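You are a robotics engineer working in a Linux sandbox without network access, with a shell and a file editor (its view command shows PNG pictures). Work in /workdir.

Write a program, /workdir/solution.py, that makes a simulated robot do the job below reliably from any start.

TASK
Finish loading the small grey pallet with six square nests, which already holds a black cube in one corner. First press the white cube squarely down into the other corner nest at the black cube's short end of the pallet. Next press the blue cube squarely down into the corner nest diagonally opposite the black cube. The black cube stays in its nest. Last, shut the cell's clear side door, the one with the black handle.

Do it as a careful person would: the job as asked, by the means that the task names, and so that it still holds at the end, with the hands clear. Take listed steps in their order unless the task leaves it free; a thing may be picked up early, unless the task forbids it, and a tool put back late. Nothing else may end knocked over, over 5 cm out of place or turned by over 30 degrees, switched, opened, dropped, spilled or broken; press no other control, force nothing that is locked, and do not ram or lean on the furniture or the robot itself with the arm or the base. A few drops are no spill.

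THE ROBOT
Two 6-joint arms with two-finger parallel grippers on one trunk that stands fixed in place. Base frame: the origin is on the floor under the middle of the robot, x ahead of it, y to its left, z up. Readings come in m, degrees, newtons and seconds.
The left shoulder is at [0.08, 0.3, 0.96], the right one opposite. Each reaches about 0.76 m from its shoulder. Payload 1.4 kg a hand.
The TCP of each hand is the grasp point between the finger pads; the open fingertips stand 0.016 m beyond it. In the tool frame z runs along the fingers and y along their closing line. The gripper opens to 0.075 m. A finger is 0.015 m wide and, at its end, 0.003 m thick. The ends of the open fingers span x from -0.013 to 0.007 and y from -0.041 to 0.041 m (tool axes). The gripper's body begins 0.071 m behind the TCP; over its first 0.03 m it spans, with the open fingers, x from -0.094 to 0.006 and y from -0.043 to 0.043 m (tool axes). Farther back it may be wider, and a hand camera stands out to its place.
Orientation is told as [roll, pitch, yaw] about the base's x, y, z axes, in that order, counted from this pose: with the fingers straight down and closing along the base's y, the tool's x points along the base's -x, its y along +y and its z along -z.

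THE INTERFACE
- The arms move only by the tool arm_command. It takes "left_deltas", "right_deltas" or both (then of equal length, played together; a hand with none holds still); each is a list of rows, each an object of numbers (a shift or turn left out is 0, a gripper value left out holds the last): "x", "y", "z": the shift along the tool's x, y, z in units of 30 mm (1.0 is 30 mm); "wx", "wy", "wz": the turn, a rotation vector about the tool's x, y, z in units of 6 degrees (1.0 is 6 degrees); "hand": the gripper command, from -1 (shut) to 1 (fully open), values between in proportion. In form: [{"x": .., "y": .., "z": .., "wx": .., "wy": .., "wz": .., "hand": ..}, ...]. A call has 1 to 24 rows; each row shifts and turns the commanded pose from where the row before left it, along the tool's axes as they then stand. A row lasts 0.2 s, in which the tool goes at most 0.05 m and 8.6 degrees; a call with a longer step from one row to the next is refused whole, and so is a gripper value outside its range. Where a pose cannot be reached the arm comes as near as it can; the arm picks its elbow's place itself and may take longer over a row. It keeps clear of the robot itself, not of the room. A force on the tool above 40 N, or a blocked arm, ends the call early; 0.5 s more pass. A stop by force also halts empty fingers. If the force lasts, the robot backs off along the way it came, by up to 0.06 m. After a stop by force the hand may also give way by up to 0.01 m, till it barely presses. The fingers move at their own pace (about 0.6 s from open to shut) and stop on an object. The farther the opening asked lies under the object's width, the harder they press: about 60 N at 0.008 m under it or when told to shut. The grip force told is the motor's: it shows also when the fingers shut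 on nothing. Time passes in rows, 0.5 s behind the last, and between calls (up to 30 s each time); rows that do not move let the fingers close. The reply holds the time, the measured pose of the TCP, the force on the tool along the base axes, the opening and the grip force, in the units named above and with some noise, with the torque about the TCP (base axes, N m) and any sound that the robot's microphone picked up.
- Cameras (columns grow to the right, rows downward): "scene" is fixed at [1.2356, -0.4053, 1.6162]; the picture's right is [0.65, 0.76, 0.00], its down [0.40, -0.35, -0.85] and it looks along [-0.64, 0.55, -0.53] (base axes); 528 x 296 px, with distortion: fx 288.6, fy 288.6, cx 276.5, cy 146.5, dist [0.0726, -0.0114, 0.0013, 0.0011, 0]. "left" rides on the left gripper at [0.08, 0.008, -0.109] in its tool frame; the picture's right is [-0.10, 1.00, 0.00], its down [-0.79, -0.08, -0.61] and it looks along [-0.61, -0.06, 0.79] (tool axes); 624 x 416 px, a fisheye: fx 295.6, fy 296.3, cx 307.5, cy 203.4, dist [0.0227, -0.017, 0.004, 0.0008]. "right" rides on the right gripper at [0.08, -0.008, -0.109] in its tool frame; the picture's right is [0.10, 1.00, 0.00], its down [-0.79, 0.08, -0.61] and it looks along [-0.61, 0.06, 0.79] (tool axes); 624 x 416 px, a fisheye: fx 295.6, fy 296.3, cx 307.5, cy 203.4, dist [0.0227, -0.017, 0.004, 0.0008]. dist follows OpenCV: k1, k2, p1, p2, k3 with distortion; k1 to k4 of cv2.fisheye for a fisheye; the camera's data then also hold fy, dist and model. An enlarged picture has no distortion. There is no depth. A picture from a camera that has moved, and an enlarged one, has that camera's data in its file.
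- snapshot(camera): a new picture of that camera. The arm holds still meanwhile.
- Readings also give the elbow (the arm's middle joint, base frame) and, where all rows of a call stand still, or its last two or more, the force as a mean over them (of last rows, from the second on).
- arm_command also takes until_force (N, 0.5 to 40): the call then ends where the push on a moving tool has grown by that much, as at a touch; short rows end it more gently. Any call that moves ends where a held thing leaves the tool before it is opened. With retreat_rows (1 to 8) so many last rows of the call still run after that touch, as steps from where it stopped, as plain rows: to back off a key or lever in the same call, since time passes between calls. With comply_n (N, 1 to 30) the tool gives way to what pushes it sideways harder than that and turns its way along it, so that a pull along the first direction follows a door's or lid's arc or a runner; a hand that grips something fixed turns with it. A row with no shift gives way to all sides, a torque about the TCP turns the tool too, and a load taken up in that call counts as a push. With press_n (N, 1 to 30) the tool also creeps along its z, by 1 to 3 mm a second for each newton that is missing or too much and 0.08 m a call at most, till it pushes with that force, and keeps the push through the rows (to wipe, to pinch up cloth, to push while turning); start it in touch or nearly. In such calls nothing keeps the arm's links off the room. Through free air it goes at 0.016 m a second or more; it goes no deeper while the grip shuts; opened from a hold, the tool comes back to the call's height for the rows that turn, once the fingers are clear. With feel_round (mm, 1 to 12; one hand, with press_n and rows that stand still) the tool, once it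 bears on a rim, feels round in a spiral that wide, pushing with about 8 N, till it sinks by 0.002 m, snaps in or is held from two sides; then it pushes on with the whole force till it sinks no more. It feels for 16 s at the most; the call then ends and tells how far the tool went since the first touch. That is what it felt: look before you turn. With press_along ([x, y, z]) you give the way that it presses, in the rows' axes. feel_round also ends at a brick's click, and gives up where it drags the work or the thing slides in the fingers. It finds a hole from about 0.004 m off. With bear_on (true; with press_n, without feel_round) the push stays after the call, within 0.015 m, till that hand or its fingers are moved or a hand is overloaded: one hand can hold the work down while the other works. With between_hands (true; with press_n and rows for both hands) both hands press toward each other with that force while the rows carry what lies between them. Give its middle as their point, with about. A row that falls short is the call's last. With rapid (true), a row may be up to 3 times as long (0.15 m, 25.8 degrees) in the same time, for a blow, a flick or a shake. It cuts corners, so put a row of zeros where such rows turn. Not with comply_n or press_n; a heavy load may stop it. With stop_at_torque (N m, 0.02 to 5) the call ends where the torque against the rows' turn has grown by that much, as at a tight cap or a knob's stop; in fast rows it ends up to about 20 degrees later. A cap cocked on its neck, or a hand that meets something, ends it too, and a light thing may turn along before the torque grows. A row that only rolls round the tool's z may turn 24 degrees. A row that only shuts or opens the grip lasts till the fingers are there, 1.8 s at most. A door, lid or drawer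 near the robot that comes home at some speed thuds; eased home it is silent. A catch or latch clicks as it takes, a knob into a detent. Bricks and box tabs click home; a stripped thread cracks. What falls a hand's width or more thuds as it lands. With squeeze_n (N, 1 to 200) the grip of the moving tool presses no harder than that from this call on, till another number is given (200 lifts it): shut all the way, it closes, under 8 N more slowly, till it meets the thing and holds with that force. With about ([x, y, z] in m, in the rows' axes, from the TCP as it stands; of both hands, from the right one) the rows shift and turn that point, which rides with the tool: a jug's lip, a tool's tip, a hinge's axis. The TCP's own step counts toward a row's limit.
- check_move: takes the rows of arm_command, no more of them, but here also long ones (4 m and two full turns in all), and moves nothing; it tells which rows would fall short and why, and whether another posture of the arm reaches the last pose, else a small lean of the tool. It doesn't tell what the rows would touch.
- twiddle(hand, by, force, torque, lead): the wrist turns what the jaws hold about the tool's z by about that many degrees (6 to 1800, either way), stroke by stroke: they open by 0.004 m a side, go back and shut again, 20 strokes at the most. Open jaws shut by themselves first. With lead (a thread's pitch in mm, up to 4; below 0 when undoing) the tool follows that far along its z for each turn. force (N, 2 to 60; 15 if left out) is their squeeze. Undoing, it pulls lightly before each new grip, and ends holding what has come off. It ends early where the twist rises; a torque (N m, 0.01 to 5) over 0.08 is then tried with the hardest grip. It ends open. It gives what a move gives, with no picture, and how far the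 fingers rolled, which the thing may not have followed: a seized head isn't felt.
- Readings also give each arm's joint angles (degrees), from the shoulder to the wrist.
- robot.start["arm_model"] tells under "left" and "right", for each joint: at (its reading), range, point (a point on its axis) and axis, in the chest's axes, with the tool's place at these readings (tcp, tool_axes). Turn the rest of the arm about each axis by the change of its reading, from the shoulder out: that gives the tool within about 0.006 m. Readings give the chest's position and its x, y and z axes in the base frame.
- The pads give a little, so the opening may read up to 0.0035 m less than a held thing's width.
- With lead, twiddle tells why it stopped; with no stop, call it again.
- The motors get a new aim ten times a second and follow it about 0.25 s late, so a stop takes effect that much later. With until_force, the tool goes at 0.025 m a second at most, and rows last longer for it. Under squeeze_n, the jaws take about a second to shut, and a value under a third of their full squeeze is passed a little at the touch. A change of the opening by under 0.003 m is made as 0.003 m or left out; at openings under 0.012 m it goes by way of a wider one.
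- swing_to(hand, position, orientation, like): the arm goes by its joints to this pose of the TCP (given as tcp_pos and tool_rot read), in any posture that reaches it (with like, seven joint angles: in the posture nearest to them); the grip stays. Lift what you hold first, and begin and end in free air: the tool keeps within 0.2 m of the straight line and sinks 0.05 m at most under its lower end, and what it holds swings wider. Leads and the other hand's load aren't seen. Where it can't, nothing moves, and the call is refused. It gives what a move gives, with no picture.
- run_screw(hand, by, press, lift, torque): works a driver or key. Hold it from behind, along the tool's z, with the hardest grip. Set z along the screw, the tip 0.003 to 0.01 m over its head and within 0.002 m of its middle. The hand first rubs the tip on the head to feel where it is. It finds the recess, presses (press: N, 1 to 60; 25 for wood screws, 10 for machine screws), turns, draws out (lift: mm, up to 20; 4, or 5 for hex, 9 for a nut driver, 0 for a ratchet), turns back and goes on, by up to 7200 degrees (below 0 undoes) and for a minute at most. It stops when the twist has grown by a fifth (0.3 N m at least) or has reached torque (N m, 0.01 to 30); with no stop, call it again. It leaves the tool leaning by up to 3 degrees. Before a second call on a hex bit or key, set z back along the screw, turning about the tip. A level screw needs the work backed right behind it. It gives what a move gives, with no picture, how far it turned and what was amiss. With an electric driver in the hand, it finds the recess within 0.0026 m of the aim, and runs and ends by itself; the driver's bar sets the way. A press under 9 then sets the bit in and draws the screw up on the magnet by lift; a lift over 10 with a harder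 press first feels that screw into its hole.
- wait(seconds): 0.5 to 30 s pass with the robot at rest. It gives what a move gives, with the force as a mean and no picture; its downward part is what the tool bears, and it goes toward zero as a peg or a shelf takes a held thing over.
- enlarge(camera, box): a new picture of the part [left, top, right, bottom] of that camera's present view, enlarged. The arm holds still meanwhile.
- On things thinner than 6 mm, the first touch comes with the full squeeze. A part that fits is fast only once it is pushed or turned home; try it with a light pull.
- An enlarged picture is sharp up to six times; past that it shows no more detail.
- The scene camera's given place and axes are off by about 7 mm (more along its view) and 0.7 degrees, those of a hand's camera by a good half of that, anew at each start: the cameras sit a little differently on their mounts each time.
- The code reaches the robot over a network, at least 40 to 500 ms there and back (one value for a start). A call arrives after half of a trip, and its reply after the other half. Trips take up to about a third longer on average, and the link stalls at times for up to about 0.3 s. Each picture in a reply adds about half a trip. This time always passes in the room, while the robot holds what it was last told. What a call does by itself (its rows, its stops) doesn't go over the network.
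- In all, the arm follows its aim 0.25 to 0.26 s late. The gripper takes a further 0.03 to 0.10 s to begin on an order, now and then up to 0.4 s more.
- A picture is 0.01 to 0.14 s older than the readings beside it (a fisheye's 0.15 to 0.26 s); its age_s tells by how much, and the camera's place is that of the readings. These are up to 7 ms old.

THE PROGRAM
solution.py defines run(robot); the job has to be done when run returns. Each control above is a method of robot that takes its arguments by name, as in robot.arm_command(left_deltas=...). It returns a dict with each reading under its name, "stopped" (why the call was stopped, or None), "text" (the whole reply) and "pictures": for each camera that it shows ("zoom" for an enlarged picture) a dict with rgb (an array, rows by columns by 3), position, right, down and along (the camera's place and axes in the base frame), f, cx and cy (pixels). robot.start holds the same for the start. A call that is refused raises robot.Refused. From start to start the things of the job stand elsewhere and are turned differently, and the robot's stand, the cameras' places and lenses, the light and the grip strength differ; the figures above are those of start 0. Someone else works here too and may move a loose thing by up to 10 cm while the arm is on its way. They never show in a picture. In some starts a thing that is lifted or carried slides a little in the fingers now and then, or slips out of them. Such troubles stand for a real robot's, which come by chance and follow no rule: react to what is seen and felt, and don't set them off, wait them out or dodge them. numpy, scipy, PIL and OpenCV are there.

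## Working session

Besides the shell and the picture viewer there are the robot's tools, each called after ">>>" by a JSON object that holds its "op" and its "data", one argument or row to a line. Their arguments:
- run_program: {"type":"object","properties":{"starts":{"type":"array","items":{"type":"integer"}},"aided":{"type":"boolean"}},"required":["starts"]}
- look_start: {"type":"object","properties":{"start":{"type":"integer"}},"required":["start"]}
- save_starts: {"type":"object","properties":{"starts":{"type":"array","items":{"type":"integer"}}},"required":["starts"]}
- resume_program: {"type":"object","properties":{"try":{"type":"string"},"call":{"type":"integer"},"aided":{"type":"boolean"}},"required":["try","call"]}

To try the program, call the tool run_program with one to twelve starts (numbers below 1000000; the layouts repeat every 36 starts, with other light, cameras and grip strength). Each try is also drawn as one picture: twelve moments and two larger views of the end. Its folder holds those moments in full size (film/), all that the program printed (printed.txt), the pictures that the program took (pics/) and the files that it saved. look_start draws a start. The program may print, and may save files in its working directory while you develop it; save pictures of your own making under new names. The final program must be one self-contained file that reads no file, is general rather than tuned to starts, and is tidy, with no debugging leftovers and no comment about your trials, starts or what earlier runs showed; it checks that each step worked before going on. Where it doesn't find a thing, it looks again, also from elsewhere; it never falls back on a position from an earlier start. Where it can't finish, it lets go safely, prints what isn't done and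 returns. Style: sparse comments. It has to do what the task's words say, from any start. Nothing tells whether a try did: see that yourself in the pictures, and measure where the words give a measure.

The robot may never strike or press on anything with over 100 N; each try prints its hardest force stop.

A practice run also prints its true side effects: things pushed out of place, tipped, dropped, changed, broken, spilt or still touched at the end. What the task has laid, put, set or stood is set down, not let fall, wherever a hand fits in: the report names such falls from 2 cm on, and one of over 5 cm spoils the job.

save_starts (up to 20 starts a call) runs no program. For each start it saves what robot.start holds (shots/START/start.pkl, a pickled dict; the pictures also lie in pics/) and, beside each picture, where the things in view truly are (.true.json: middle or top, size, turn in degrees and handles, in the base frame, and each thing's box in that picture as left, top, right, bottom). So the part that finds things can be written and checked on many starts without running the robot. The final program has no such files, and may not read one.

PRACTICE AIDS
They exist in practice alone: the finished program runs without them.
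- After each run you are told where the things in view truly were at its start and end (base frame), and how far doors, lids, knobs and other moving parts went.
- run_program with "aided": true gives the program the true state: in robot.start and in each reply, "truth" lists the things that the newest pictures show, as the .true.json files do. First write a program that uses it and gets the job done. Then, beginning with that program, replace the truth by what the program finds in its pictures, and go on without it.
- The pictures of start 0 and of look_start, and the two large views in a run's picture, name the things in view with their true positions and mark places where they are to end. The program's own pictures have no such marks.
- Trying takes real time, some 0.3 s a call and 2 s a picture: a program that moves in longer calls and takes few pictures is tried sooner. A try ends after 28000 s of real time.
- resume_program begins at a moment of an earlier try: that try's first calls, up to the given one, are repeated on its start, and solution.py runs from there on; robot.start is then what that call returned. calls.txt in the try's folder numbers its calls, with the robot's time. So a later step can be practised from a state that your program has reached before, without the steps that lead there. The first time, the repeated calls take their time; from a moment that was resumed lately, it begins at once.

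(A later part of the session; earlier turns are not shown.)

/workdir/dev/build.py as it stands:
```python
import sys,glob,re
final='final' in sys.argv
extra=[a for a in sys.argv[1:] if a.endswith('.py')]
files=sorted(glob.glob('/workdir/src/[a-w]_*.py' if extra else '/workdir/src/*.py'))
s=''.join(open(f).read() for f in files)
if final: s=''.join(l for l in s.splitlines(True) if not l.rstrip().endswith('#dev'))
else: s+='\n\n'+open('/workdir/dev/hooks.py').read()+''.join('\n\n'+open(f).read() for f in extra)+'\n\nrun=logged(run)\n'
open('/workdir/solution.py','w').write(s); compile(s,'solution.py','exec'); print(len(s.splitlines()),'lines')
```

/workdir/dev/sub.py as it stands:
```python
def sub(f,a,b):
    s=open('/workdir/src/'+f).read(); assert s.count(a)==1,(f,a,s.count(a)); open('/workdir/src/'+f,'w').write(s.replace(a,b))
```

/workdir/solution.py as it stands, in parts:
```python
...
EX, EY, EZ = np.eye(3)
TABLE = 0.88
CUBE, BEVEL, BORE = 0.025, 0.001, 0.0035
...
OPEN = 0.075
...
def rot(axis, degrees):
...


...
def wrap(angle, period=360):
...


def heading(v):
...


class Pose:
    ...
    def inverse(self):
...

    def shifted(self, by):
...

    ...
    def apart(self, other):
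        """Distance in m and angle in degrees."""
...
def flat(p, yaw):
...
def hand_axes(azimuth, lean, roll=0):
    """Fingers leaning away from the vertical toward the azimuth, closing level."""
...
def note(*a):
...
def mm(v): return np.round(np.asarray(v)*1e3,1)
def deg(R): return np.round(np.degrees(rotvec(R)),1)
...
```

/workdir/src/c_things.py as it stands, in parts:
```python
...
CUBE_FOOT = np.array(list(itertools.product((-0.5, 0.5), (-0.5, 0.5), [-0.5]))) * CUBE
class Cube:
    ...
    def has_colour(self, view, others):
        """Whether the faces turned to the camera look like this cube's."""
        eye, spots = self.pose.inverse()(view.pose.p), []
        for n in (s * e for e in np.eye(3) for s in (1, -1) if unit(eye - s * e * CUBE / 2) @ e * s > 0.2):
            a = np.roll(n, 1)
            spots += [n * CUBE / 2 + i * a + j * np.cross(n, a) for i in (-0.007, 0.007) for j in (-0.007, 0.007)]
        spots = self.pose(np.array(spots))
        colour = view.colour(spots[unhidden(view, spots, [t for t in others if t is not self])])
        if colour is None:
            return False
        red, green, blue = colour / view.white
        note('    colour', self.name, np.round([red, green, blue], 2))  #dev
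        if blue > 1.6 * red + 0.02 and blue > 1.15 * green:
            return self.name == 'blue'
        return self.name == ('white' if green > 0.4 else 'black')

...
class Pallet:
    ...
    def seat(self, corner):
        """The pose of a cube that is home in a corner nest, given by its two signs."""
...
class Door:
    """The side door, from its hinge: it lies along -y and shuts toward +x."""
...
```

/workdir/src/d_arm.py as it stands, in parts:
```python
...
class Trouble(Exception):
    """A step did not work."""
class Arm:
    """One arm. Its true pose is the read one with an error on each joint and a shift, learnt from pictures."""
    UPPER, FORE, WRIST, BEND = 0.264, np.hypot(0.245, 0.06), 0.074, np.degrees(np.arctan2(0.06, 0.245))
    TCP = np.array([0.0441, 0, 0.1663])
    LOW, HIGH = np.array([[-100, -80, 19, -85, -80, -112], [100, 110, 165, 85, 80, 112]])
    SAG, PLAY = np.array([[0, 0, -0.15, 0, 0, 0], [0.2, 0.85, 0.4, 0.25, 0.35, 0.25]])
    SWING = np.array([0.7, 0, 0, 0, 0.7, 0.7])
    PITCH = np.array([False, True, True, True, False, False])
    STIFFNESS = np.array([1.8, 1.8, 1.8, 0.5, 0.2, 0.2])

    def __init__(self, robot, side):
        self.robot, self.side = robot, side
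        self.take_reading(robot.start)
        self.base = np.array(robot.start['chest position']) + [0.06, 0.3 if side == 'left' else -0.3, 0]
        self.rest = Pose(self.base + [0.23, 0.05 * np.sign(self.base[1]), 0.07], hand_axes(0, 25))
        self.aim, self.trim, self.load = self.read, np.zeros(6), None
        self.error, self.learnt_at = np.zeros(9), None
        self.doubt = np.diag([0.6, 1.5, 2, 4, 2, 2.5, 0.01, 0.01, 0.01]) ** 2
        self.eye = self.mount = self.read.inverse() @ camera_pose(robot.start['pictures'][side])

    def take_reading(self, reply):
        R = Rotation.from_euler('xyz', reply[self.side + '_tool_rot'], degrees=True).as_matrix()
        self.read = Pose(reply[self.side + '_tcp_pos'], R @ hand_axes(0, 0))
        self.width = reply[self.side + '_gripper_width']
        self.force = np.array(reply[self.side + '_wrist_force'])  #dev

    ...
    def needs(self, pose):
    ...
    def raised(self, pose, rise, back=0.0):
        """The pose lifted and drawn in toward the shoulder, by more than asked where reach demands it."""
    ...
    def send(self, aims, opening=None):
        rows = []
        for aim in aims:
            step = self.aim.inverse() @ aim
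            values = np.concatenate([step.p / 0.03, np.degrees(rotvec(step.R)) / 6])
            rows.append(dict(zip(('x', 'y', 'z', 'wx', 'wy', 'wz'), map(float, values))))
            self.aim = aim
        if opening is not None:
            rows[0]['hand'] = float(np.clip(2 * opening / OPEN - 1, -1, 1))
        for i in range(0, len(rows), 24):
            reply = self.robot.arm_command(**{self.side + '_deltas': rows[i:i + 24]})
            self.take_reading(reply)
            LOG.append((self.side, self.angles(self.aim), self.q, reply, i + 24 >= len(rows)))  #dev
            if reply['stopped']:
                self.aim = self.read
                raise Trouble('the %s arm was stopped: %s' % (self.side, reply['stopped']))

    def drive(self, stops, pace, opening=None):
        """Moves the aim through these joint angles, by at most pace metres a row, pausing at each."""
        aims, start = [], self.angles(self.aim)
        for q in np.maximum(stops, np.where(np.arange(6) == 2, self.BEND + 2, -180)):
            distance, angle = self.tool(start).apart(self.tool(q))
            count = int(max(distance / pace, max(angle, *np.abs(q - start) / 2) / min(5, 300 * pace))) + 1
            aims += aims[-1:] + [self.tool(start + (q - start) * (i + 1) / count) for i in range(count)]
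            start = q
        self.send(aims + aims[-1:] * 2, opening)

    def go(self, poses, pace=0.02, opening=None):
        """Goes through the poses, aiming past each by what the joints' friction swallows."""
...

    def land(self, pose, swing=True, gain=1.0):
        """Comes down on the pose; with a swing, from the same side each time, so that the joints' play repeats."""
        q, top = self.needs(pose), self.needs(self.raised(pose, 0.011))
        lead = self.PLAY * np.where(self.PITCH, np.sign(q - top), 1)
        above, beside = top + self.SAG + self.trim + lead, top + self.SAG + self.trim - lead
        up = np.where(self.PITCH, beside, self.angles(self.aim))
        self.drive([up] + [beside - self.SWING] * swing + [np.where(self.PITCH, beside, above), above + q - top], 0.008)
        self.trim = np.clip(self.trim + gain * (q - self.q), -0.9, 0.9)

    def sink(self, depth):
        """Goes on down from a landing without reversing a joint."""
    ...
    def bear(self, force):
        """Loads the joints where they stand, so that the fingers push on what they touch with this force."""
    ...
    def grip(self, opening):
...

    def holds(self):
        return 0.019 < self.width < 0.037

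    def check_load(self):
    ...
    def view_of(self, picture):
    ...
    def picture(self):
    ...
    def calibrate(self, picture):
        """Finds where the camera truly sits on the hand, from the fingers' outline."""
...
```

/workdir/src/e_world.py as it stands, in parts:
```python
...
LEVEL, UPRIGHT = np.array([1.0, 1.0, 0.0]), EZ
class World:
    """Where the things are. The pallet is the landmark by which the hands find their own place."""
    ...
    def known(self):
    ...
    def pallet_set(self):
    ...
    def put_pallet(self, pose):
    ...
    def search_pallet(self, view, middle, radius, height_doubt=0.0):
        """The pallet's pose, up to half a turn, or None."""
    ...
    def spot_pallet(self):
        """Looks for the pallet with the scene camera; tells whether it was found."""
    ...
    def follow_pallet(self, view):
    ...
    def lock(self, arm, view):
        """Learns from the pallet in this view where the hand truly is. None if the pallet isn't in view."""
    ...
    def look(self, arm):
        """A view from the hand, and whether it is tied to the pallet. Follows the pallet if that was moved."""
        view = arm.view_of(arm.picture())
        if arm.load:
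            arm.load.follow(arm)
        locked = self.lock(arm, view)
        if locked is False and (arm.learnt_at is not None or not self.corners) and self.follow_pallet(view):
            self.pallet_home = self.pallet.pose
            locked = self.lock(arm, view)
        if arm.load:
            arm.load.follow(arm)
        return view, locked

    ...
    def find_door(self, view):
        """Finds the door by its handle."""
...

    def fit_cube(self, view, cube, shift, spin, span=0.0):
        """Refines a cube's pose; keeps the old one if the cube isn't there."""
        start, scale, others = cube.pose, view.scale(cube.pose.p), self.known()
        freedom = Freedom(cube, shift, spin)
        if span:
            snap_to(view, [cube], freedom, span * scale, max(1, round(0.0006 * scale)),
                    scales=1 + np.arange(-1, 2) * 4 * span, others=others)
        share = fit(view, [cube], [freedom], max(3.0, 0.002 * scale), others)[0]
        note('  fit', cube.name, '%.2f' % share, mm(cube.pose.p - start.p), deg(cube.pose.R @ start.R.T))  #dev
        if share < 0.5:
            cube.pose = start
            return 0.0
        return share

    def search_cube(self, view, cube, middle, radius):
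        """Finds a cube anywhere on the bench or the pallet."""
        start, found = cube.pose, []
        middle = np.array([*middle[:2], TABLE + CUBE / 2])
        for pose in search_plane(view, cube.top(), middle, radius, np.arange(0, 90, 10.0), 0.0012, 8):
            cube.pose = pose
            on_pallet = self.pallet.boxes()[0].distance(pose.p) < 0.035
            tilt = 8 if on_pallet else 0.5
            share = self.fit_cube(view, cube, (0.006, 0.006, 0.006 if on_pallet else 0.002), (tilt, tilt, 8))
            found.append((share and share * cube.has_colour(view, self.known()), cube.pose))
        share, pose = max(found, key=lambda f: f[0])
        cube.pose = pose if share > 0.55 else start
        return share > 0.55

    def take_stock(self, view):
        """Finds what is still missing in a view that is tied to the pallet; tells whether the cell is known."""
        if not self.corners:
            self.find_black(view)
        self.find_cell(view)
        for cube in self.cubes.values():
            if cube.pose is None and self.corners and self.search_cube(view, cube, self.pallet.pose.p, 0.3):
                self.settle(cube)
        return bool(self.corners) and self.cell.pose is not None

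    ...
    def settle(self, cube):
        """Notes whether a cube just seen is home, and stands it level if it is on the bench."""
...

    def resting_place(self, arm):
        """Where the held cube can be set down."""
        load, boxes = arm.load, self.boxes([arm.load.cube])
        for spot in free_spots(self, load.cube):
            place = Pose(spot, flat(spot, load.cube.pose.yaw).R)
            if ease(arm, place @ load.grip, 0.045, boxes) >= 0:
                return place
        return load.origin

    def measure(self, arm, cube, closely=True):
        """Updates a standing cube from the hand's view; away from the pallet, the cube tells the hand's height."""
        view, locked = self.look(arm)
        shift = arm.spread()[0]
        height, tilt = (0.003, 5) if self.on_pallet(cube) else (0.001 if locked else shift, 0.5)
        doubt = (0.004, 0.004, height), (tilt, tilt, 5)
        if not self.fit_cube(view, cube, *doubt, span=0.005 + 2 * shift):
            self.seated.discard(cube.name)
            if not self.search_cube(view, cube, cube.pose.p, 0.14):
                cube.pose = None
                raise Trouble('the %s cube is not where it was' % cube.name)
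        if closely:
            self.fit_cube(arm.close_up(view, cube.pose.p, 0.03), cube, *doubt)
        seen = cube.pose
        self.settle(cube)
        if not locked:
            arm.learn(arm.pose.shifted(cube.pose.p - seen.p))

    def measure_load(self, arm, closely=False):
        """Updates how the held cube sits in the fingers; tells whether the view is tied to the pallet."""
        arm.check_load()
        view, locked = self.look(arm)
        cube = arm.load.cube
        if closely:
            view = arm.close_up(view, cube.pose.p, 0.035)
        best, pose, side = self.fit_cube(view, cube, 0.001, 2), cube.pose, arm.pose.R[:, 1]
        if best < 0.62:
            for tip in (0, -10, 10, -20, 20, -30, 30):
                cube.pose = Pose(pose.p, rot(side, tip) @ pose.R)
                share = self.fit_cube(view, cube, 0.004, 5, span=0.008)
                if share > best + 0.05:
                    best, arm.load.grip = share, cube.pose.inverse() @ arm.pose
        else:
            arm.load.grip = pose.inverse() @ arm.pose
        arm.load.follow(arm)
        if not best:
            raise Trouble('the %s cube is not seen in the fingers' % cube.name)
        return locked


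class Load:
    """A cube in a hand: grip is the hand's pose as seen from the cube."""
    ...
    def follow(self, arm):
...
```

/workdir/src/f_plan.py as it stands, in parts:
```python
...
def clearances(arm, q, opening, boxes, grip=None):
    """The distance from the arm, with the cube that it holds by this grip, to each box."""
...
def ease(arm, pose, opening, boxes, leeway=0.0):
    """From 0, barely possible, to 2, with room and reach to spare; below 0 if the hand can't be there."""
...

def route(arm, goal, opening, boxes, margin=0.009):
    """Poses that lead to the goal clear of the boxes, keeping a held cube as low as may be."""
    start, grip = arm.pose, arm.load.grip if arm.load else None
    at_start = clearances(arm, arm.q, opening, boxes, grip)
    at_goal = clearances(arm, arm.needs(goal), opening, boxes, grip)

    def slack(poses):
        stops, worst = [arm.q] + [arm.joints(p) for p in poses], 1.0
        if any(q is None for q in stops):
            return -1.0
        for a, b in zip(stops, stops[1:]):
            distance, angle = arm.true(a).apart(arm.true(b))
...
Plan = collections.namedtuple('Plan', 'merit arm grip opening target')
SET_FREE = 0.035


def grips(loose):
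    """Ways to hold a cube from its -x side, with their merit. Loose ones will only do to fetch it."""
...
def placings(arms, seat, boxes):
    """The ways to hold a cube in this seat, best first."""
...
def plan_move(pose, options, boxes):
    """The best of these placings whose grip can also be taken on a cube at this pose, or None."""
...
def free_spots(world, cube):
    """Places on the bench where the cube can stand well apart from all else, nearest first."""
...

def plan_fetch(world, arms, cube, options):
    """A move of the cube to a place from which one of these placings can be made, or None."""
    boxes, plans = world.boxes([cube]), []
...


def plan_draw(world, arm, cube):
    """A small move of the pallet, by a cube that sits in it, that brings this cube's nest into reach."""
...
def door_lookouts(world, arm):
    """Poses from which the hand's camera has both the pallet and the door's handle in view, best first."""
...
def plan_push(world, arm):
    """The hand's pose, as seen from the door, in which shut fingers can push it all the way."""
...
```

```bash
cd /workdir && cat > src/x_task.py <<'E'


# ---------------------------------------------------------------- the job

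class Job:
    def __init__(self, robot):
        self.robot, self.world = robot, World(robot)
        self.right, self.left = Arm(robot, 'right'), Arm(robot, 'left')
        self.checked = self.shut = False

    def move(self, arm, goal):
        boxes = self.world.boxes([arm.load.cube] if arm.load else [])
        arm.go(route(arm, goal, boxes), 0.015 if arm.load else 0.025)

    def unfold(self):
        """Raises both hands, first drawing them in from whatever may stand ahead."""
        for arm in (self.left, self.right):
            if not (arm.calibrate(self.robot.start['pictures'][arm.side]) or arm.calibrate(arm.picture())):
                print('The %s fingers are hard to see; the camera is taken to sit as told.' % arm.side)
            arm.go([Pose(arm.base + [0.21, 0, -0.03], hand_axes(0, 5)), arm.rest], 0.025)

    def park(self, arm):
        if arm.pose.apart(arm.rest)[0] > 0.03:
            self.move(arm, arm.rest)

    def survey(self, wanted):
        """Looks from one place after another till the pallet, the cell and the wanted cubes are found."""
        world, arm = self.world, self.right
        self.park(self.left)
        for short, height, veer, lean in LOOKOUTS:
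            if world.pallet.pose is None and not world.spot_pallet():
                way = rot(EZ, 3 * veer)[:2, 0] * 0.55
            else:
                way = (world.pallet.pose.p - arm.base)[:2]
            place = rot(EZ, heading(way)) @ [min(np.linalg.norm(way) - short, 0.48), 0, height]
            self.move(arm, Pose(arm.base + place, hand_axes(heading(way) + veer, lean)))
            arm.open_to(OPEN)
            view, locked = world.look(arm)
            if not locked:
                world.spot_pallet()
            elif world.take_stock(view) and all(cube.pose is not None for cube in wanted):
                return
        raise Trouble('not all things can be found')

    def view_door(self):
        """Looks with the left hand, which learns its place from the pallet and finds the door."""
        world, arm = self.world, self.left
        self.park(self.right)
        for lookout in door_lookouts(world, arm):
            self.move(arm, lookout)
            arm.open_to(OPEN)
            view, locked = world.look(arm)
            if locked and world.find_door(view):
                return
        raise Trouble('the door cannot be found')

    def take(self, cube, plan):
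        """Grips the cube. False if it turns out to stand otherwise than planned."""
        world, arm, planned, seated = self.world, plan.arm, cube.pose, cube.name in self.world.seated
        self.park(self.left if arm is self.right else self.right)
        arm.open_to(plan.opening)
        self.move(arm, stand_off(arm, cube.pose @ plan.grip, plan.opening, world.boxes([cube])))
        for attempt in range(9):
            world.measure(arm, cube, closely=attempt == 1)
            grasp, boxes = cube.pose @ plan.grip, world.boxes([cube])
            distance, angle = cube.pose.apart(planned)
            if (distance > 0.02 or angle > 12 or seated != (cube.name in world.seated)
                    or ease(arm, grasp, plan.opening, boxes, leeway=0.002) < 0):
                return False
            room = clearances(arm, arm.needs(grasp), plan.opening, boxes + cube.boxes()).min()
            miss = arm.pose.p - grasp.p
            note('take miss', mm(miss), 'room', mm(room), deg(arm.pose.R @ grasp.R.T), 'trim', arm.trim.round(2))  #dev
            if attempt and np.linalg.norm(miss[:2]) < np.clip(0.5 * room, 0.001, 0.0025) + 0.0002 * attempt:
                break
            arm.land(grasp.shifted(0.017 * EZ), gain=0.5 if attempt else 0.8)
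        else:
            raise Trouble('the hand does not get to the %s cube' % cube.name)
        arm.sink(miss[2])
        world.measure(arm, cube, closely=False)
        miss = arm.pose.p - (cube.pose @ plan.grip).p
        note('sunk miss', mm(miss))  #dev
        if np.linalg.norm(miss) > 0.007:
            raise Trouble('the fingers are not round the %s cube' % cube.name)
        if miss[2] > 0.002:
            arm.sink(miss[2])
        arm.grip(0)
        note('width', mm(arm.width))  #dev
        arm.load = Load(cube, arm)
        world.seated.discard(cube.name)
        self.checked = False
        arm.check_load()
        return True

    def release(self, arm, opening):
        arm.bear(np.zeros(3))
        arm.load = None
        arm.grip(opening)
        arm.go([arm.raised(arm.pose, 0.02), arm.raised(arm.pose, 0.04, 0.02)], 0.01)

    def set_down(self, arm, place):
        """Stands the held cube on the bench."""
        load = arm.load
        self.move(arm, arm.raised(place @ load.grip, 0.015))
        self.world.look(arm)
        arm.check_load()
        arm.land(arm.raised(place @ load.grip, 0.007))
        arm.sink(arm.pose.p[2] - (place @ load.grip).p[2] + 0.003)
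        load.cube.pose = place
        self.release(arm, arm.width + 0.02)

    def insert(self, arm, plan):
        """Lowers the held cube into its nest and presses it home."""
        world, cube = self.world, arm.load.cube
        facing = world.seat(cube).inverse() @ plan.target

        def hand_at_seat():
            return world.seat(cube) @ facing @ arm.load.grip

        def miss(closely):
            """How far the cube's lower corners stand out of line, and how high."""
            if not (world.measure_load(arm, closely) or world.measure_load(arm, closely)):
                raise Trouble('the pallet is not seen from above the nest')
            corners = (world.seat(cube) @ facing).inverse()(cube.pose(CUBE_FOOT)) - CUBE_FOOT
            note('miss', mm(corners.mean(axis=0)), mm(np.abs(corners[:, :2]).max()), 'grip', mm(arm.load.grip.p), 'F', arm.force, 'trim', arm.trim.round(2))  #dev
            return np.abs(corners[:, :2]).max(), corners[:, 2].mean()

        world.measure_load(arm, True)
        landings = 0
        for attempt in range(16):
            if ease(arm, hand_at_seat(), SET_FREE, world.boxes([cube, world.pallet]), leeway=0.003) < 0:
                raise Trouble('the %s cube cannot be seated as it is held' % cube.name)
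            if not attempt or np.linalg.norm((hand_at_seat().p - arm.pose.p)[:2]) > 0.03:
                self.move(arm, arm.raised(hand_at_seat(), 0.028))
                miss(True)
                landings = 0
                continue
            arm.land(hand_at_seat().shifted(0.0115 * EZ), gain=0.5 if landings else 0.8)
            aside, height = miss(landings % 4 == 3)
            landings += 1
            if aside < 0.0008 + 0.00005 * landings:
                arm.sink(height - 0.002)
                aside, height = miss(False)
                if height < 0.0045 and aside < 0.004:
                    arm.sink(max(height, 0) + 0.001)
                    return self.press(arm)
        raise Trouble('the %s cube does not go into its nest' % cube.name)

    def press(self, arm):
        """Presses the held cube down on its nest's floor, lets go of it and sees whether it is home."""
        cube = arm.load.cube
        for force in (4, 8):
            arm.bear(-force * EZ)
        note('press', arm.force)  #dev
        cube.pose = self.world.seat(cube)
        self.release(arm, SET_FREE)
        self.world.measure(arm, cube, closely=True)

    def draw_pallet(self, cube):
        """Slides the pallet a little nearer, so that the cube's nest comes within reach."""
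        world, arm = self.world, self.right
        handle, plan = plan_draw(world, arm, cube)
        if plan is None:
            raise Trouble('the nest for the %s cube is out of reach' % cube.name)
        goal = plan.target @ handle.pose.inverse() @ world.pallet.pose
        if self.take(handle, plan):
            slack = 4 * np.sign(round(wrap(goal.yaw - world.pallet.pose.yaw)))
            arm.go([plan.target @ flat((0, 0, 0.001), slack) @ arm.load.grip], 0.003)
            world.put_pallet(goal)
            arm.load.follow(arm)
            world.follow_pallet(arm.view_of(arm.picture()))
            self.press(arm)

    def load(self, cube):
        """Takes the next step toward seating the cube."""
        world = self.world
        if cube.pose is None:
            return self.survey([cube])
        options = placings([self.right], world.seat(cube), world.boxes([cube, world.pallet]))
        if not options or options[0].merit < 0.6 and world.pallet.pose.apart(world.pallet_home)[0] < 0.008:
            return self.draw_pallet(cube)
        direct = plan_move(cube.pose, options, world.boxes([cube]))
        fetch = None if direct and direct.merit > 1.2 else plan_fetch(world, [self.right, self.left], cube, options)
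        note('== plan', cube.name, [p and (p.arm.side, round(float(p.merit), 1), mm(p.grip.p), float(mm(p.opening))) for p in (direct, fetch)])  #dev
        if fetch and fetch.arm is self.left and world.door is None:
            self.view_door()
        elif fetch:
            if self.take(cube, fetch):
                self.set_down(fetch.arm, fetch.target)
                world.measure(fetch.arm, cube, closely=False)
        elif direct:
            if self.take(cube, direct):
                self.insert(direct.arm, direct)
        else:
            raise Trouble('there is no way to take the %s cube' % cube.name)

    def shut_door(self):
        """Eases the door home with the left hand's shut fingers, and looks whether it stays shut."""
        world, arm = self.world, self.left
        self.view_door()
        push, start, inward = plan_push(world, arm), world.door.angle, world.cell.pose.R[:, 0]

        def at(angle, gap=0.0):
            return Door(world.cell, angle).pose @ push.shifted(-gap * EX)

        arm.grip(0)
        self.move(arm, at(start, 0.05))
        arm.go([at(start, 0.01)] + [at(angle) for angle in np.arange(start, 3, -4)], 0.008)
        for angle in np.arange(min(start, 2), -5, -0.5):
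            arm.go([at(angle)], 0.004)
            behind = (at(angle).p - arm.pose.p) @ inward
            note('push', angle, mm(behind), arm.force)  #dev
            if behind > (0.006 if arm.clicked else 0.016):
                break
        arm.go([arm.pose.shifted(-0.06 * inward)], 0.01)
        world.door = Door(world.cell, 0)
        self.view_door()
        if world.door.angle > 1.5 or behind < 0.006:
            raise Trouble('the door is not shut')
        self.shut = True

    def recover(self):
        """Lifts the hands, sets down what they hold and forgets where the loose cubes were."""
        world = self.world
        for arm in (self.right, self.left):
            if arm.load and not arm.holds():
                arm.load = None
            if arm.pose.p[2] < TABLE + 0.045:
                arm.go([arm.raised(arm.pose, 0.014)], 0.008)
            arm.regain_aim()
            if arm.load:
                if not world.look(arm)[1]:
                    world.spot_pallet()
                self.set_down(arm, resting_place(world, arm))
        for name, cube in world.cubes.items():
            if name not in world.seated:
                cube.pose = None

    def step(self):
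        world = self.world
        due = [cube for cube in world.cubes.values() if cube.name not in world.seated]
        if due:
            self.load(due[0])
        elif not self.checked:
            self.survey(list(world.cubes.values()))
            self.checked = True
        else:
            self.shut_door()

    def work(self):
        setbacks, upset = 0, False
        self.unfold()
        for _ in range(50):
            try:
                if upset:
                    self.recover()
                    upset = False
                self.step()
            except (Trouble, self.robot.Refused) as trouble:
                print('Setback:', trouble)
                note('TROUBLE', trouble)  #dev
                setbacks, upset = setbacks + 1, True
            if self.shut or setbacks > 7:
                return

    def finish(self):
        """Leaves the hands empty and clear."""
        for arm in (self.right, self.left):
            try:
                if arm.load:
                    arm.load.follow(arm)
                    arm.sink(arm.load.cube.pose.p[2] - TABLE - CUBE / 2)
                    self.release(arm, arm.width + 0.012)
                self.park(arm)
            except (Trouble, self.robot.Refused) as trouble:
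                print('The %s arm stays where it is: %s' % (arm.side, trouble))

    def undone(self):
        cubes = ['the %s cube is not seen in its nest' % n for n in self.world.cubes if n not in self.world.seated]
        return cubes + ['the door is not shut'] * (not self.shut)


def run(robot):
    job = Job(robot)
    try:
        job.work()
    except (Trouble, robot.Refused) as trouble:
        print('Setback:', trouble)
    job.finish()
    print('Not done: ' + '; '.join(job.undone()) if job.undone() else 'Done.')
E
python3 - <<'E'
exec(open('/workdir/dev/sub.py').read())
sub('d_arm.py','''    def land(self, pose, swing=True, gain=1.0):
        """Comes down on the pose; with a swing, from the same side each time, so that the joints' play repeats."""''','''    def land(self, pose, gain=0.5):
        """Comes down on the pose from the same side each time, so that the joints' play repeats."""''')
sub('d_arm.py','''[up] + [beside - self.SWING] * swing + [np.where''','''[up, beside - self.SWING, np.where''')
sub('d_arm.py','''        self.width = reply[self.side + '_gripper_width']
''','''        self.width, self.posture = reply[self.side + '_gripper_width'], reply[self.side + '_joint angles']
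''')
sub('d_arm.py','''        self.error, self.learnt_at = np.zeros(9), None
''','''        self.error, self.learnt_at, self.aim_lost, self.clicked = np.zeros(9), None, False, False
''')
sub('d_arm.py','''            if reply['stopped']:
                self.aim = self.read
''','''            self.clicked |= 'click' in reply['text']
            if reply['stopped']:
                self.aim, self.aim_lost = self.read, True
''')
sub('d_arm.py','''    def drive(self, stops,''','''    def regain_aim(self):
        """After a stop the commanded pose is known only roughly; this sets it anew."""
        if self.aim_lost:
            self.aim = self.read
            angles = Rotation.from_matrix(self.aim.R @ hand_axes(0, 0).T).as_euler('xyz', degrees=True)
            self.take_reading(self.robot.swing_to(hand=self.side, position=self.aim.p.tolist(),
                                                  orientation=angles.tolist(), like=list(self.posture)))
            self.aim_lost = False

    def drive(self, stops,''')
sub('d_arm.py','''    def holds(self):''','''    def open_to(self, opening):
        if abs(self.width - opening) > 0.003:
            self.grip(opening)

    def holds(self):''')
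sub('f_plan.py','''def route(arm, goal, opening, boxes, margin=0.009):''','''def stand_off(arm, grasp, opening, boxes):
    """A place above and behind a grasp from which to take a closer look."""
    back = np.cross(EZ, grasp.R[:, 1])
    poses = [arm.raised(grasp.shifted(0.028 * rot(EZ, veer) @ back), 0.045) for veer in (0, 30, -30, 60, -60)]
    return max(poses, key=lambda pose: min(clearances(arm, arm.needs(pose), opening, boxes).min(), 0.015))


def route(arm, goal, boxes, margin=0.009):''')
sub('f_plan.py','''    start, grip = arm.pose, arm.load.grip if arm.load else None
''','''    start, opening, grip = arm.pose, arm.width, arm.load.grip if arm.load else None
''')
sub('f_plan.py','''def plan_fetch(''','''def resting_place(world, arm):
    """Where the held cube can be set down."""
    load, boxes = arm.load, world.boxes([arm.load.cube])
    places = (flat(spot, load.cube.pose.yaw) for spot in free_spots(world, load.cube))
    return next((place for place in places if ease(arm, place @ load.grip, 0.05, boxes) >= 0), load.origin)


def plan_fetch(''')
sub('f_plan.py','''SET_FREE = 0.035
''','''SET_FREE = 0.035
# for the right hand: how far short of the pallet, height over the shoulder, veer and lean
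LOOKOUTS = ((0.13, 0.09, 8, 32), (0.13, 0.13, 25, 40), (0.15, 0.09, -15, 40), (0.2, 0.07, 5, 20), (0.16, 0.11, 12, 28))
''')
s=open('/workdir/src/e_world.py').read()
a=s.index("    def resting_place"); b=s.index("    def measure(self")
s=s[:a]+s[b:]
open('/workdir/src/e_world.py','w').write(s)
sub('e_world.py','''        for cube in self.cubes.values():
            if cube.pose is None and self.corners and self.search_cube(view, cube, self.pallet.pose.p, 0.3):
                self.settle(cube)
''','''        for cube in self.cubes.values() if self.corners else ():
            if cube.name in self.seated and self.fit_cube(view, cube, 0.0006 * LEVEL, 2 * UPRIGHT):
                continue
            if self.search_cube(view, cube, self.pallet.pose.p, 0.3):
                self.settle(cube)
            elif cube.name in self.seated:
                self.seated.remove(cube.name)
                cube.pose = None
''')
sub('e_world.py','''        if share < 0.5:
            cube.pose = start''','''        if share < least:
            cube.pose = start''')
sub('e_world.py','def fit_cube(self, view, cube, shift, spin, span=0.0):','def fit_cube(self, view, cube, shift, spin, span=0.0, least=0.5):')
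sub('e_world.py','''        best, pose, side = self.fit_cube(view, cube, 0.001, 2), cube.pose, arm.pose.R[:, 1]
        if best < 0.62:
            for tip in (0, -10, 10, -20, 20, -30, 30):
                cube.pose = Pose(pose.p, rot(side, tip) @ pose.R)
                share = self.fit_cube(view, cube, 0.004, 5, span=0.008)
                if share > best + 0.05:
                    best, arm.load.grip = share, cube.pose.inverse() @ arm.pose
        else:
            arm.load.grip = pose.inverse() @ arm.pose
        arm.load.follow(arm)
        if not best:
''','''        doubt = 0.001 if closely else 0.0004
        share = self.fit_cube(view, cube, doubt, 2000 * doubt, least=0.4)
        found, held = [(share and share + 0.12, cube.pose)], cube.pose
        for tip in (0, -10, 10, -20, 20, -30, 30) if share < 0.7 else ():
            cube.pose = Pose(held.p, rot(arm.pose.R[:, 1], tip) @ held.R)
            found.append((self.fit_cube(view, cube, 0.004, 5, span=0.01, least=0.6), cube.pose))
        share, cube.pose = max(found, key=lambda f: f[0])
        arm.load.grip = cube.pose.inverse() @ arm.pose
        if not share:
''')
sub('e_world.py','''            found.append((share and share * cube.has_colour(view, self.known()), cube.pose))
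''','''            apart = all(np.linalg.norm(cube.pose.p - other.pose.p) > 0.015 for other in self.pallet_set()[1:]
                        if other is not cube)
            found.append((share and share * apart * cube.has_colour(view, self.known()), cube.pose))
''')
sub('c_things.py','''        return self.name == ('white' if green > 0.4 else 'black')''','''        return {'white': green > 0.4, 'black': green < 0.52, 'blue': False}[self.name]''')
sub('e_world.py','''        view = arm.view_of(arm.picture())
        if arm.load:
            arm.load.follow(arm)
        locked = self.lock(arm, view)
''','''        view = arm.view_of(arm.picture())
        if self.pallet.pose is None:
            pose = self.search_pallet(view, arm.pose.p * LEVEL + TABLE * EZ, 0.35, 0.01)
            if pose is None:
                return view, None
            self.pallet.pose = self.pallet_home = pose
        if arm.load:
            arm.load.follow(arm)
        locked = self.lock(arm, view)
''')
E
cd /workdir; python3 dev/build.py; python3 -m pyflakes solution.py 2>/dev/null | head
```

```text
1630 lines
```

>>> {"op": "run_program", "data": {
  "starts": [13]
}}

```text
start 13: the program ran to its end; ended at 206 s after 97 calls; force stops 0; side effects: none; picture: runs/020_start13/film.png
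truly, at the start (base frame, m): cube middle [0.53, -0.021, 0.892], turned -47.0 degrees; pallet front left nest top [0.561, -0.082, 0.885], turned -45.0 degrees; cube middle [0.713, -0.267, 0.892], turned -82.0 degrees; pallet front right nest top [0.621, -0.141, 0.885], turned -45.0 degrees; clear guard door middle [0.797, 0.41, 1.258], turned to 12.0 degrees (shut 0.0, open 95.0); cube pallet middle [0.606, -0.097, 0.886], turned -45.0 degrees; cube middle [0.591, -0.052, 0.897], turned -45.0 degrees; pen middle [0.569, -0.074, 0.615], turned -49.0 degrees; pen drawer middle [0.698, -0.177, 0.64], slid to 0.0 (shut 0.0, open 0.4); sticky notes middle [0.735, -0.24, 0.614], turned -40.0 degrees
truly, at the end (base frame, m): cube middle [0.563, -0.081, 0.897], turned -45.0 degrees; pallet front left nest top [0.562, -0.082, 0.885], turned -45.0 degrees; cube middle [0.622, -0.14, 0.897], turned -44.0 degrees; pallet front right nest top [0.622, -0.141, 0.885], turned -45.0 degrees; clear guard door middle [0.848, 0.347, 1.258], turned to -0.0 degrees (shut 0.0, open 95.0); cube pallet middle [0.607, -0.097, 0.886], turned -45.0 degrees
truly, parts that move: clear guard door turns from 0 (shut) to 95 (open) degrees: 12 at the start, -0 to 12 on the way, -0 at the end; pen drawer slides from 0 (shut) to 400 (open) mm: 0 at the start, 0 to 0 on the way, 0 at the end; wavy front clamp lever turns from 0 (shut) to 90 (open) degrees: -0 at the start, -0 to -0 on the way, -0 at the end; wavy rear clamp lever turns from 0 (shut) to 90 (open) degrees: -0 at the start, -0 to -0 on the way, -0 at the end; spiral front clamp lever turns from 0 (shut) to 90 (open) degrees: -0 at the start, -0 to -0 on the way, -0 at the end; cube drawer slides from 0 (shut) to 400 (open)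 mm: 0 at the start, 0 to 0 on the way, 0 at the end; main switch turns from 0 (shut) to 90 (open) degrees: 90 at the start, 90 to 90 on the way, 90 at the end
Done.
```

```bash
cd /workdir && cat > dev/s.py <<'E'
import sys,re,glob
for run in sorted(sum([glob.glob('/workdir/runs/%s*'%a) for a in sys.argv[1:]],[])):
    out=[]; locks=[]
    for l in open(run+'/notes.txt'):
        l=re.sub(r'\s+',' ',l.strip()).replace('[ ','['); f=lambda: re.findall(r'-?\d+\.?\d*',l)
        if l.startswith('lock'): locks.append(float(f()[0]))
        if l.startswith('== plan'): out.append('\n  '+re.sub(r"array|[\(\)' ]|== plan",'',l))
        elif l.startswith('take miss'): out.append('t')
        elif l.startswith('sunk miss'): out.append(' sunk'+l[9:].replace(' ',',')[1:])
        elif l.startswith('width'): out.append(' w'+f()[0]+' ')
        elif l.startswith('miss'): out.append('%s/%.0f '%(f()[3],float(f()[2])))
        elif l.startswith('seat'): out.append('S'+l[5:7]+l[l.index('['):l.index(']')+1].replace(' ',',')+' ')
        elif l.startswith('TROUBLE'): out.append('\n  !!'+l[8:90]+' ')
        elif l.startswith('door'): out.append(' door(%s,%s)'%(f()[2][:4],f()[3][:5]))
        elif l.startswith('push'): push=' push%s/%s'%tuple(f()[:2]); out[-1:]=[push] if out[-1].startswith(' push') else [out[-1],push]
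        elif 'heard' in l: out.append('<'+l[l.index('heard')+7:][:25].strip("']")+'>')
        elif l.startswith('calibrate') and float(f()[0])<.8: out.append(l)
        elif 'Error' in l: out.append(l[:150])
    print(run.split('/')[-1],'locks',len(locks),sorted(locks)[:4],''.join(out))
E
python3 dev/s.py 020
```

```text
020_start13 locks 24 [0.69, 0.81, 0.86, 0.87] 
  white[right,4.4,[-3.4,0.,14.2],46.0,None]tt sunk[-1.3,0.4,0.2] w23.9 1.6/24 1.6/10 0.8/11 0.7/3 Swh[-0.,-1.2,0.4] 
  blue[right,4.2,[-5.3,0.,13.],46.0,None]tttt sunk[0.9,0.8,5.2] w23.9 5.3/25 1.6/7 0.5/14 1.4/5 2.4/14 0.6/12 3.0/8 0.3/14 0.6/1 Sbl[0.2,-1.1,0.1]  door(0.59,1.707)<click> push-0.2927/11.4 door(0.78,0.196)
```

>>> {"op": "run_program", "data": {
  "starts": [25,1,16]
}}

```text
start 25: the program ran to its end; ended at 333 s after 196 calls; force stops 0; side effects: none; picture: runs/021_start25/film.png
truly, at the start (base frame, m): cube middle [0.602, -0.013, 0.892], turned 42.0 degrees; pallet front left nest top [0.676, -0.085, 0.885], turned -45.0 degrees; cube middle [0.765, -0.27, 0.892], turned 95.0 degrees; pallet front right nest top [0.735, -0.144, 0.885], turned -45.0 degrees; clear guard door middle [0.868, 0.41, 1.258], turned to 12.0 degrees (shut 0.0, open 95.0); cube pallet middle [0.721, -0.1, 0.886], turned -45.0 degrees; cube middle [0.706, -0.055, 0.897], turned -45.0 degrees
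truly, at the end (base frame, m): cube middle [0.636, -0.094, 0.897], turned -173.0 degrees; pallet front left nest top [0.635, -0.094, 0.885], turned -41.0 degrees; cube middle [0.699, -0.149, 0.897], turned 140.0 degrees; pallet front right nest top [0.699, -0.149, 0.885], turned -41.0 degrees; clear guard door middle [0.919, 0.347, 1.258], turned to -0.0 degrees (shut 0.0, open 95.0)
truly, parts that move: clear guard door turns from 0 (shut) to 95 (open) degrees: 12 at the start, -0 to 12 on the way, -0 at the end; wavy front clamp lever turns from 0 (shut) to 90 (open) degrees: -0 at the start, -0 to -0 on the way, -0 at the end; wavy rear clamp lever turns from 0 (shut) to 90 (open) degrees: -0 at the start, -0 to -0 on the way, -0 at the end; spiral front clamp lever turns from 0 (shut) to 90 (open) degrees: -0 at the start, -0 to -0 on the way, -0 at the end; spiral rear clamp lever turns from 0 (shut) to 90 (open) degrees: -0 at the start, -0 to -0 on the way, -0 at the end; pen drawer slides from 0 (shut) to 400 (open) mm: 0 at the start, 0 to 0 on the way, 0 at the end; cube drawer slides from 0 (shut) to 400 (open) mm: 0 at the start, 0 to 0 on the way, 0 at the end; main switch turns from 0 (shut) to 90 (open) degrees: 90 at the start, 90 to 90 on the way, 90 at the end
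Setback: the white cube cannot be seated as it is held
Setback: the white cube cannot be seated as it is held
Setback: the blue cube cannot be seated as it is held
Done.

start 1: the program ran to its end; ended at 137 s after 78 calls; force stops 0; side effects: none; picture: runs/021_start1/film.png
truly, at the start (base frame, m): cube middle [0.635, -0.115, 0.892], turned -8.0 degrees; pallet front left nest top [0.637, -0.228, 0.885], turned -45.0 degrees; cube middle [0.736, -0.347, 0.892], turned 132.0 degrees; pallet front right nest top [0.697, -0.288, 0.885], turned -45.0 degrees; clear guard door middle [0.868, 0.269, 1.258], turned to 12.0 degrees (shut 0.0, open 95.0); cube middle [0.667, -0.199, 0.897], turned -45.0 degrees; cube pallet middle [0.682, -0.243, 0.886], turned -45.0 degrees; pen drawer middle [0.769, -0.318, 0.64], slid to 0.0 (shut 0.0, open 0.4)
truly, at the end (base frame, m): cube middle [0.639, -0.228, 0.897], turned 45.0 degrees; pallet front left nest top [0.638, -0.228, 0.885], turned -45.0 degrees; cube middle [0.736, -0.347, 0.892], turned 132.0 degrees; pallet front right nest top [0.697, -0.288, 0.885], turned -45.0 degrees; clear guard door middle [0.868, 0.269, 1.258], turned to 12.0 degrees (shut 0.0, open 95.0); cube middle [0.668, -0.198, 0.897], turned -45.0 degrees; cube pallet middle [0.682, -0.243, 0.886], turned -45.0 degrees
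truly, parts that move: clear guard door turns from 0 (shut) to 95 (open) degrees: 12 at the start, 12 to 12 on the way, 12 at the end; pen drawer slides from 0 (shut) to 400 (open) mm: 0 at the start, 0 to 0 on the way, 0 at the end; wavy front clamp lever turns from 0 (shut) to 90 (open) degrees: -0 at the start, -0 to -0 on the way, -0 at the end; wavy rear clamp lever turns from 0 (shut) to 90 (open) degrees: -0 at the start, -0 to -0 on the way, -0 at the end; spiral front clamp lever turns from 0 (shut) to 90 (open) degrees: -0 at the start, -0 to -0 on the way, -0 at the end; spiral rear clamp lever turns from 0 (shut) to 90 (open) degrees: -0 at the start, -0 to -0 on the way, -0 at the end; cube drawer slides from 0 (shut) to 400 (open) mm: 0 at the start, 0 to 0 on the way, 0 at the end
Setback: the white cube is not where it was
Setback: the fingers are not round the white cube
Setback: the white cube is not where it was
Setback: a place is out of reach
Setback: a place is out of reach
Setback: a place is out of reach
Setback: a place is out of reach
Setback: a place is out of reach
Not done: the white cube is not seen in its nest; the blue cube is not seen in its nest; the door is not shut

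start 16: the program ran to its end; ended at 299 s after 132 calls; force stops 0; side effects: none; picture: runs/021_start16/film.png
truly, at the start (base frame, m): cube middle [0.573, 0.192, 0.892], turned 172.0 degrees; pallet front left nest top [0.557, 0.064, 0.885], turned -45.0 degrees; cube middle [0.689, -0.089, 0.892], turned -81.0 degrees; pallet front right nest top [0.617, 0.004, 0.885], turned -45.0 degrees; clear guard door middle [0.797, 0.552, 1.258], turned to 12.0 degrees (shut 0.0, open 95.0); cube middle [0.587, 0.093, 0.897], turned -45.0 degrees; cube pallet middle [0.602, 0.049, 0.886], turned -45.0 degrees; pen middle [0.569, 0.068, 0.615], turned -49.0 degrees; wavy contour stand middle [0.794, 0.152, 1.019], turned -90.0 degrees; wavy rear clamp lever middle [0.795, 0.181, 0.894], turned to -0.0 degrees (shut 0.0, open 90.0); spiral contour stand middle [0.829, 0.258, 1.029], turned -90.0 degrees; spiral rear clamp lever middle [0.831, 0.287, 0.894], turned to -0.0 degrees (shut 0.0, open 90.0); wavy front clamp lever middle [0.795, 0.11, 0.894], turned to -0.0 degrees (shut 0.0, open 90.0); spiral front clamp lever middle [0.831, 0.216, 0.894], turned to -0.0 degrees (shut 0.0, open 90.0)
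truly, at the end (base frame, m): cube middle [0.561, 0.066, 0.897], turned 135.0 degrees; pallet front left nest top [0.56, 0.065, 0.885], turned -45.0 degrees; cube middle [0.621, 0.006, 0.897], turned -45.0 degrees; pallet front right nest top [0.62, 0.006, 0.885], turned -45.0 degrees; clear guard door middle [0.848, 0.489, 1.258], turned to -0.0 degrees (shut 0.0, open 95.0); cube middle [0.59, 0.095, 0.897], turned -45.0 degrees
truly, parts that move: clear guard door turns from 0 (shut) to 95 (open) degrees: 12 at the start, -0 to 12 on the way, -0 at the end; wavy rear clamp lever turns from 0 (shut) to 90 (open) degrees: -0 at the start, -0 to -0 on the way, -0 at the end; spiral rear clamp lever turns from 0 (shut) to 90 (open) degrees: -0 at the start, -0 to -0 on the way, -0 at the end; wavy front clamp lever turns from 0 (shut) to 90 (open) degrees: -0 at the start, -0 to -0 on the way, -0 at the end; spiral front clamp lever turns from 0 (shut) to 90 (open) degrees: -0 at the start, -0 to -0 on the way, -0 at the end; pen drawer slides from 0 (shut) to 400 (open) mm: 0 at the start, 0 to 0 on the way, 0 at the end; magazine front clamp lever turns from 0 (shut) to 90 (open) degrees: -0 at the start, -0 to -0 on the way, -0 at the end
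Done.
```

```bash
cd /workdir && ls && ls runs* 2>/dev/null | tail -20; wc -l src/*.py; python3 dev/s.py 021
```

```text
dev
pics
runs
shots
solution.py
src
start0
008_start25
008_start28
009_start20
010_start20
011_start20
012_start20
013_start20
014_start20
015_start20
016_start20
017_start13
017_start18
017_start2
017_start20
018_start20
019_start20
020_start13
021_start1
021_start16
021_start25
  103 src/a_geometry.py
  263 src/b_vision.py
  207 src/c_things.py
  230 src/d_arm.py
  256 src/e_world.py
  235 src/f_plan.py
  289 src/x_task.py
 1583 total
021_start1 locks 26 [0.06, 0.39, 0.46, 0.7] 
  white[right,3.9,[0.,6.3,12.1],46.0,None]tttt
  !!the white cube is not where it was 
  white[right,3.9,[0.,6.3,12.1],46.0,None]ttt sunk[-0.5,-0.3,-2.1] w24.0 4.1/26 1.7/9 0.4/10 0.3/3 Swh[-0.4,-0.8,-0.,] Swh[-0.6,-2.,-0.5] tSwh[-0.4,-0.5,0.3] tSwh[-0.8,-0.7,0.1]  sunk[2.5,0.5,13.,]
  !!the fingers are not round the white cube Swh[-0.8,-1.5,-0.3] tSwh[-0.4,-1.,-0.,] tSwh[-0.7,-1.8,-0.6] tSwh[-0.8,-1.9,-0.4] 
  !!the white cube is not where it was 
  !!a place is out of reach 
  !!a place is out of reach 
  !!a place is out of reach 
  !!a place is out of reach 
  !!a place is out of reach 
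021_start16 locks 33 [0.73, 0.81, 0.83, 0.84] 
  white[None,left,1.1,[-4.3,1.9,13.4],53.4] door(0.36,17.02) door(0.56,7.418) door(1.0,12.09)
  white[None,left,1.1,[-4.3,1.9,13.4],53.4]tt sunk[0.1,-0.5,1.1] w23.9 
  white[right,4.4,[-4.2,-0.,13.8],46.0,None]tt sunk[-2.2,-0.4,-3.1] w23.9 2.5/28 2.7/5 2.9/14 0.5/11 0.9/7 1.7/10 1.5/10 0.3/12 1.1/6 0.9/15 1.1/4 Swh[0.8,-1.5,0.2] 
  blue[right,4.0,[-5.9,0.,12.4],46.0,None]tttt sunk[-0.2,0.1,4.3] w23.9 3.8/25 1.4/8 1.0/13 0.4/12 0.7/3 Sbl[-0.4,-1.2,0.3]  door(0.84,11.89)<click> push-1.0/8.2 door(0.76,0.101)
021_start25 locks 51 [0.06, 0.12, 0.21, 0.53] 
  white[right,4.1,[-5.6,0.,12.7],46.0,None]tt sunk[0.5,0.6,0.,] w24.1 3.4/29 3.9/10 
  !!the white cube cannot be seated as it is held 
  white[right,4.2,[-5.3,0.,13.],46.0,None]ttt sunk[-1.,-0.1,0.5] w24.1 3.2/21 4.4/6 2.2/11 
  !!the white cube cannot be seated as it is held 
  white[right,4.4,[-4.2,0.,13.8],46.0,None]tt sunk[1.1,-2.1,-0.4] w24.1 1.0/25 2.9/7 0.4/12 0.4/3 Swh[0.1,-0.7,0.5] 
  blue[right,2.7,[-14.3,-0.,12.1],46.0,None]tttt sunk[-0.5,0.8,5.,] w23.8 
  !!the blue cube cannot be seated as it is held 
  blue[right,3.9,[-6.3,-0.,12.1],46.0,None]ttt sunk[-0.3,1.1,5.3] w24.1 8.3/29 2.1/11 1.3/10 0.3/14 1.3/6 1.0/12 2.5/7 1.4/14 1.7/9 1.0/10 0.2/3 Sbl[-0.3,0.,0.3]  door(0.68,21.42) door(0.69,12.51)<click> push-0.5/7.9 door(0.82,0.564)
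```

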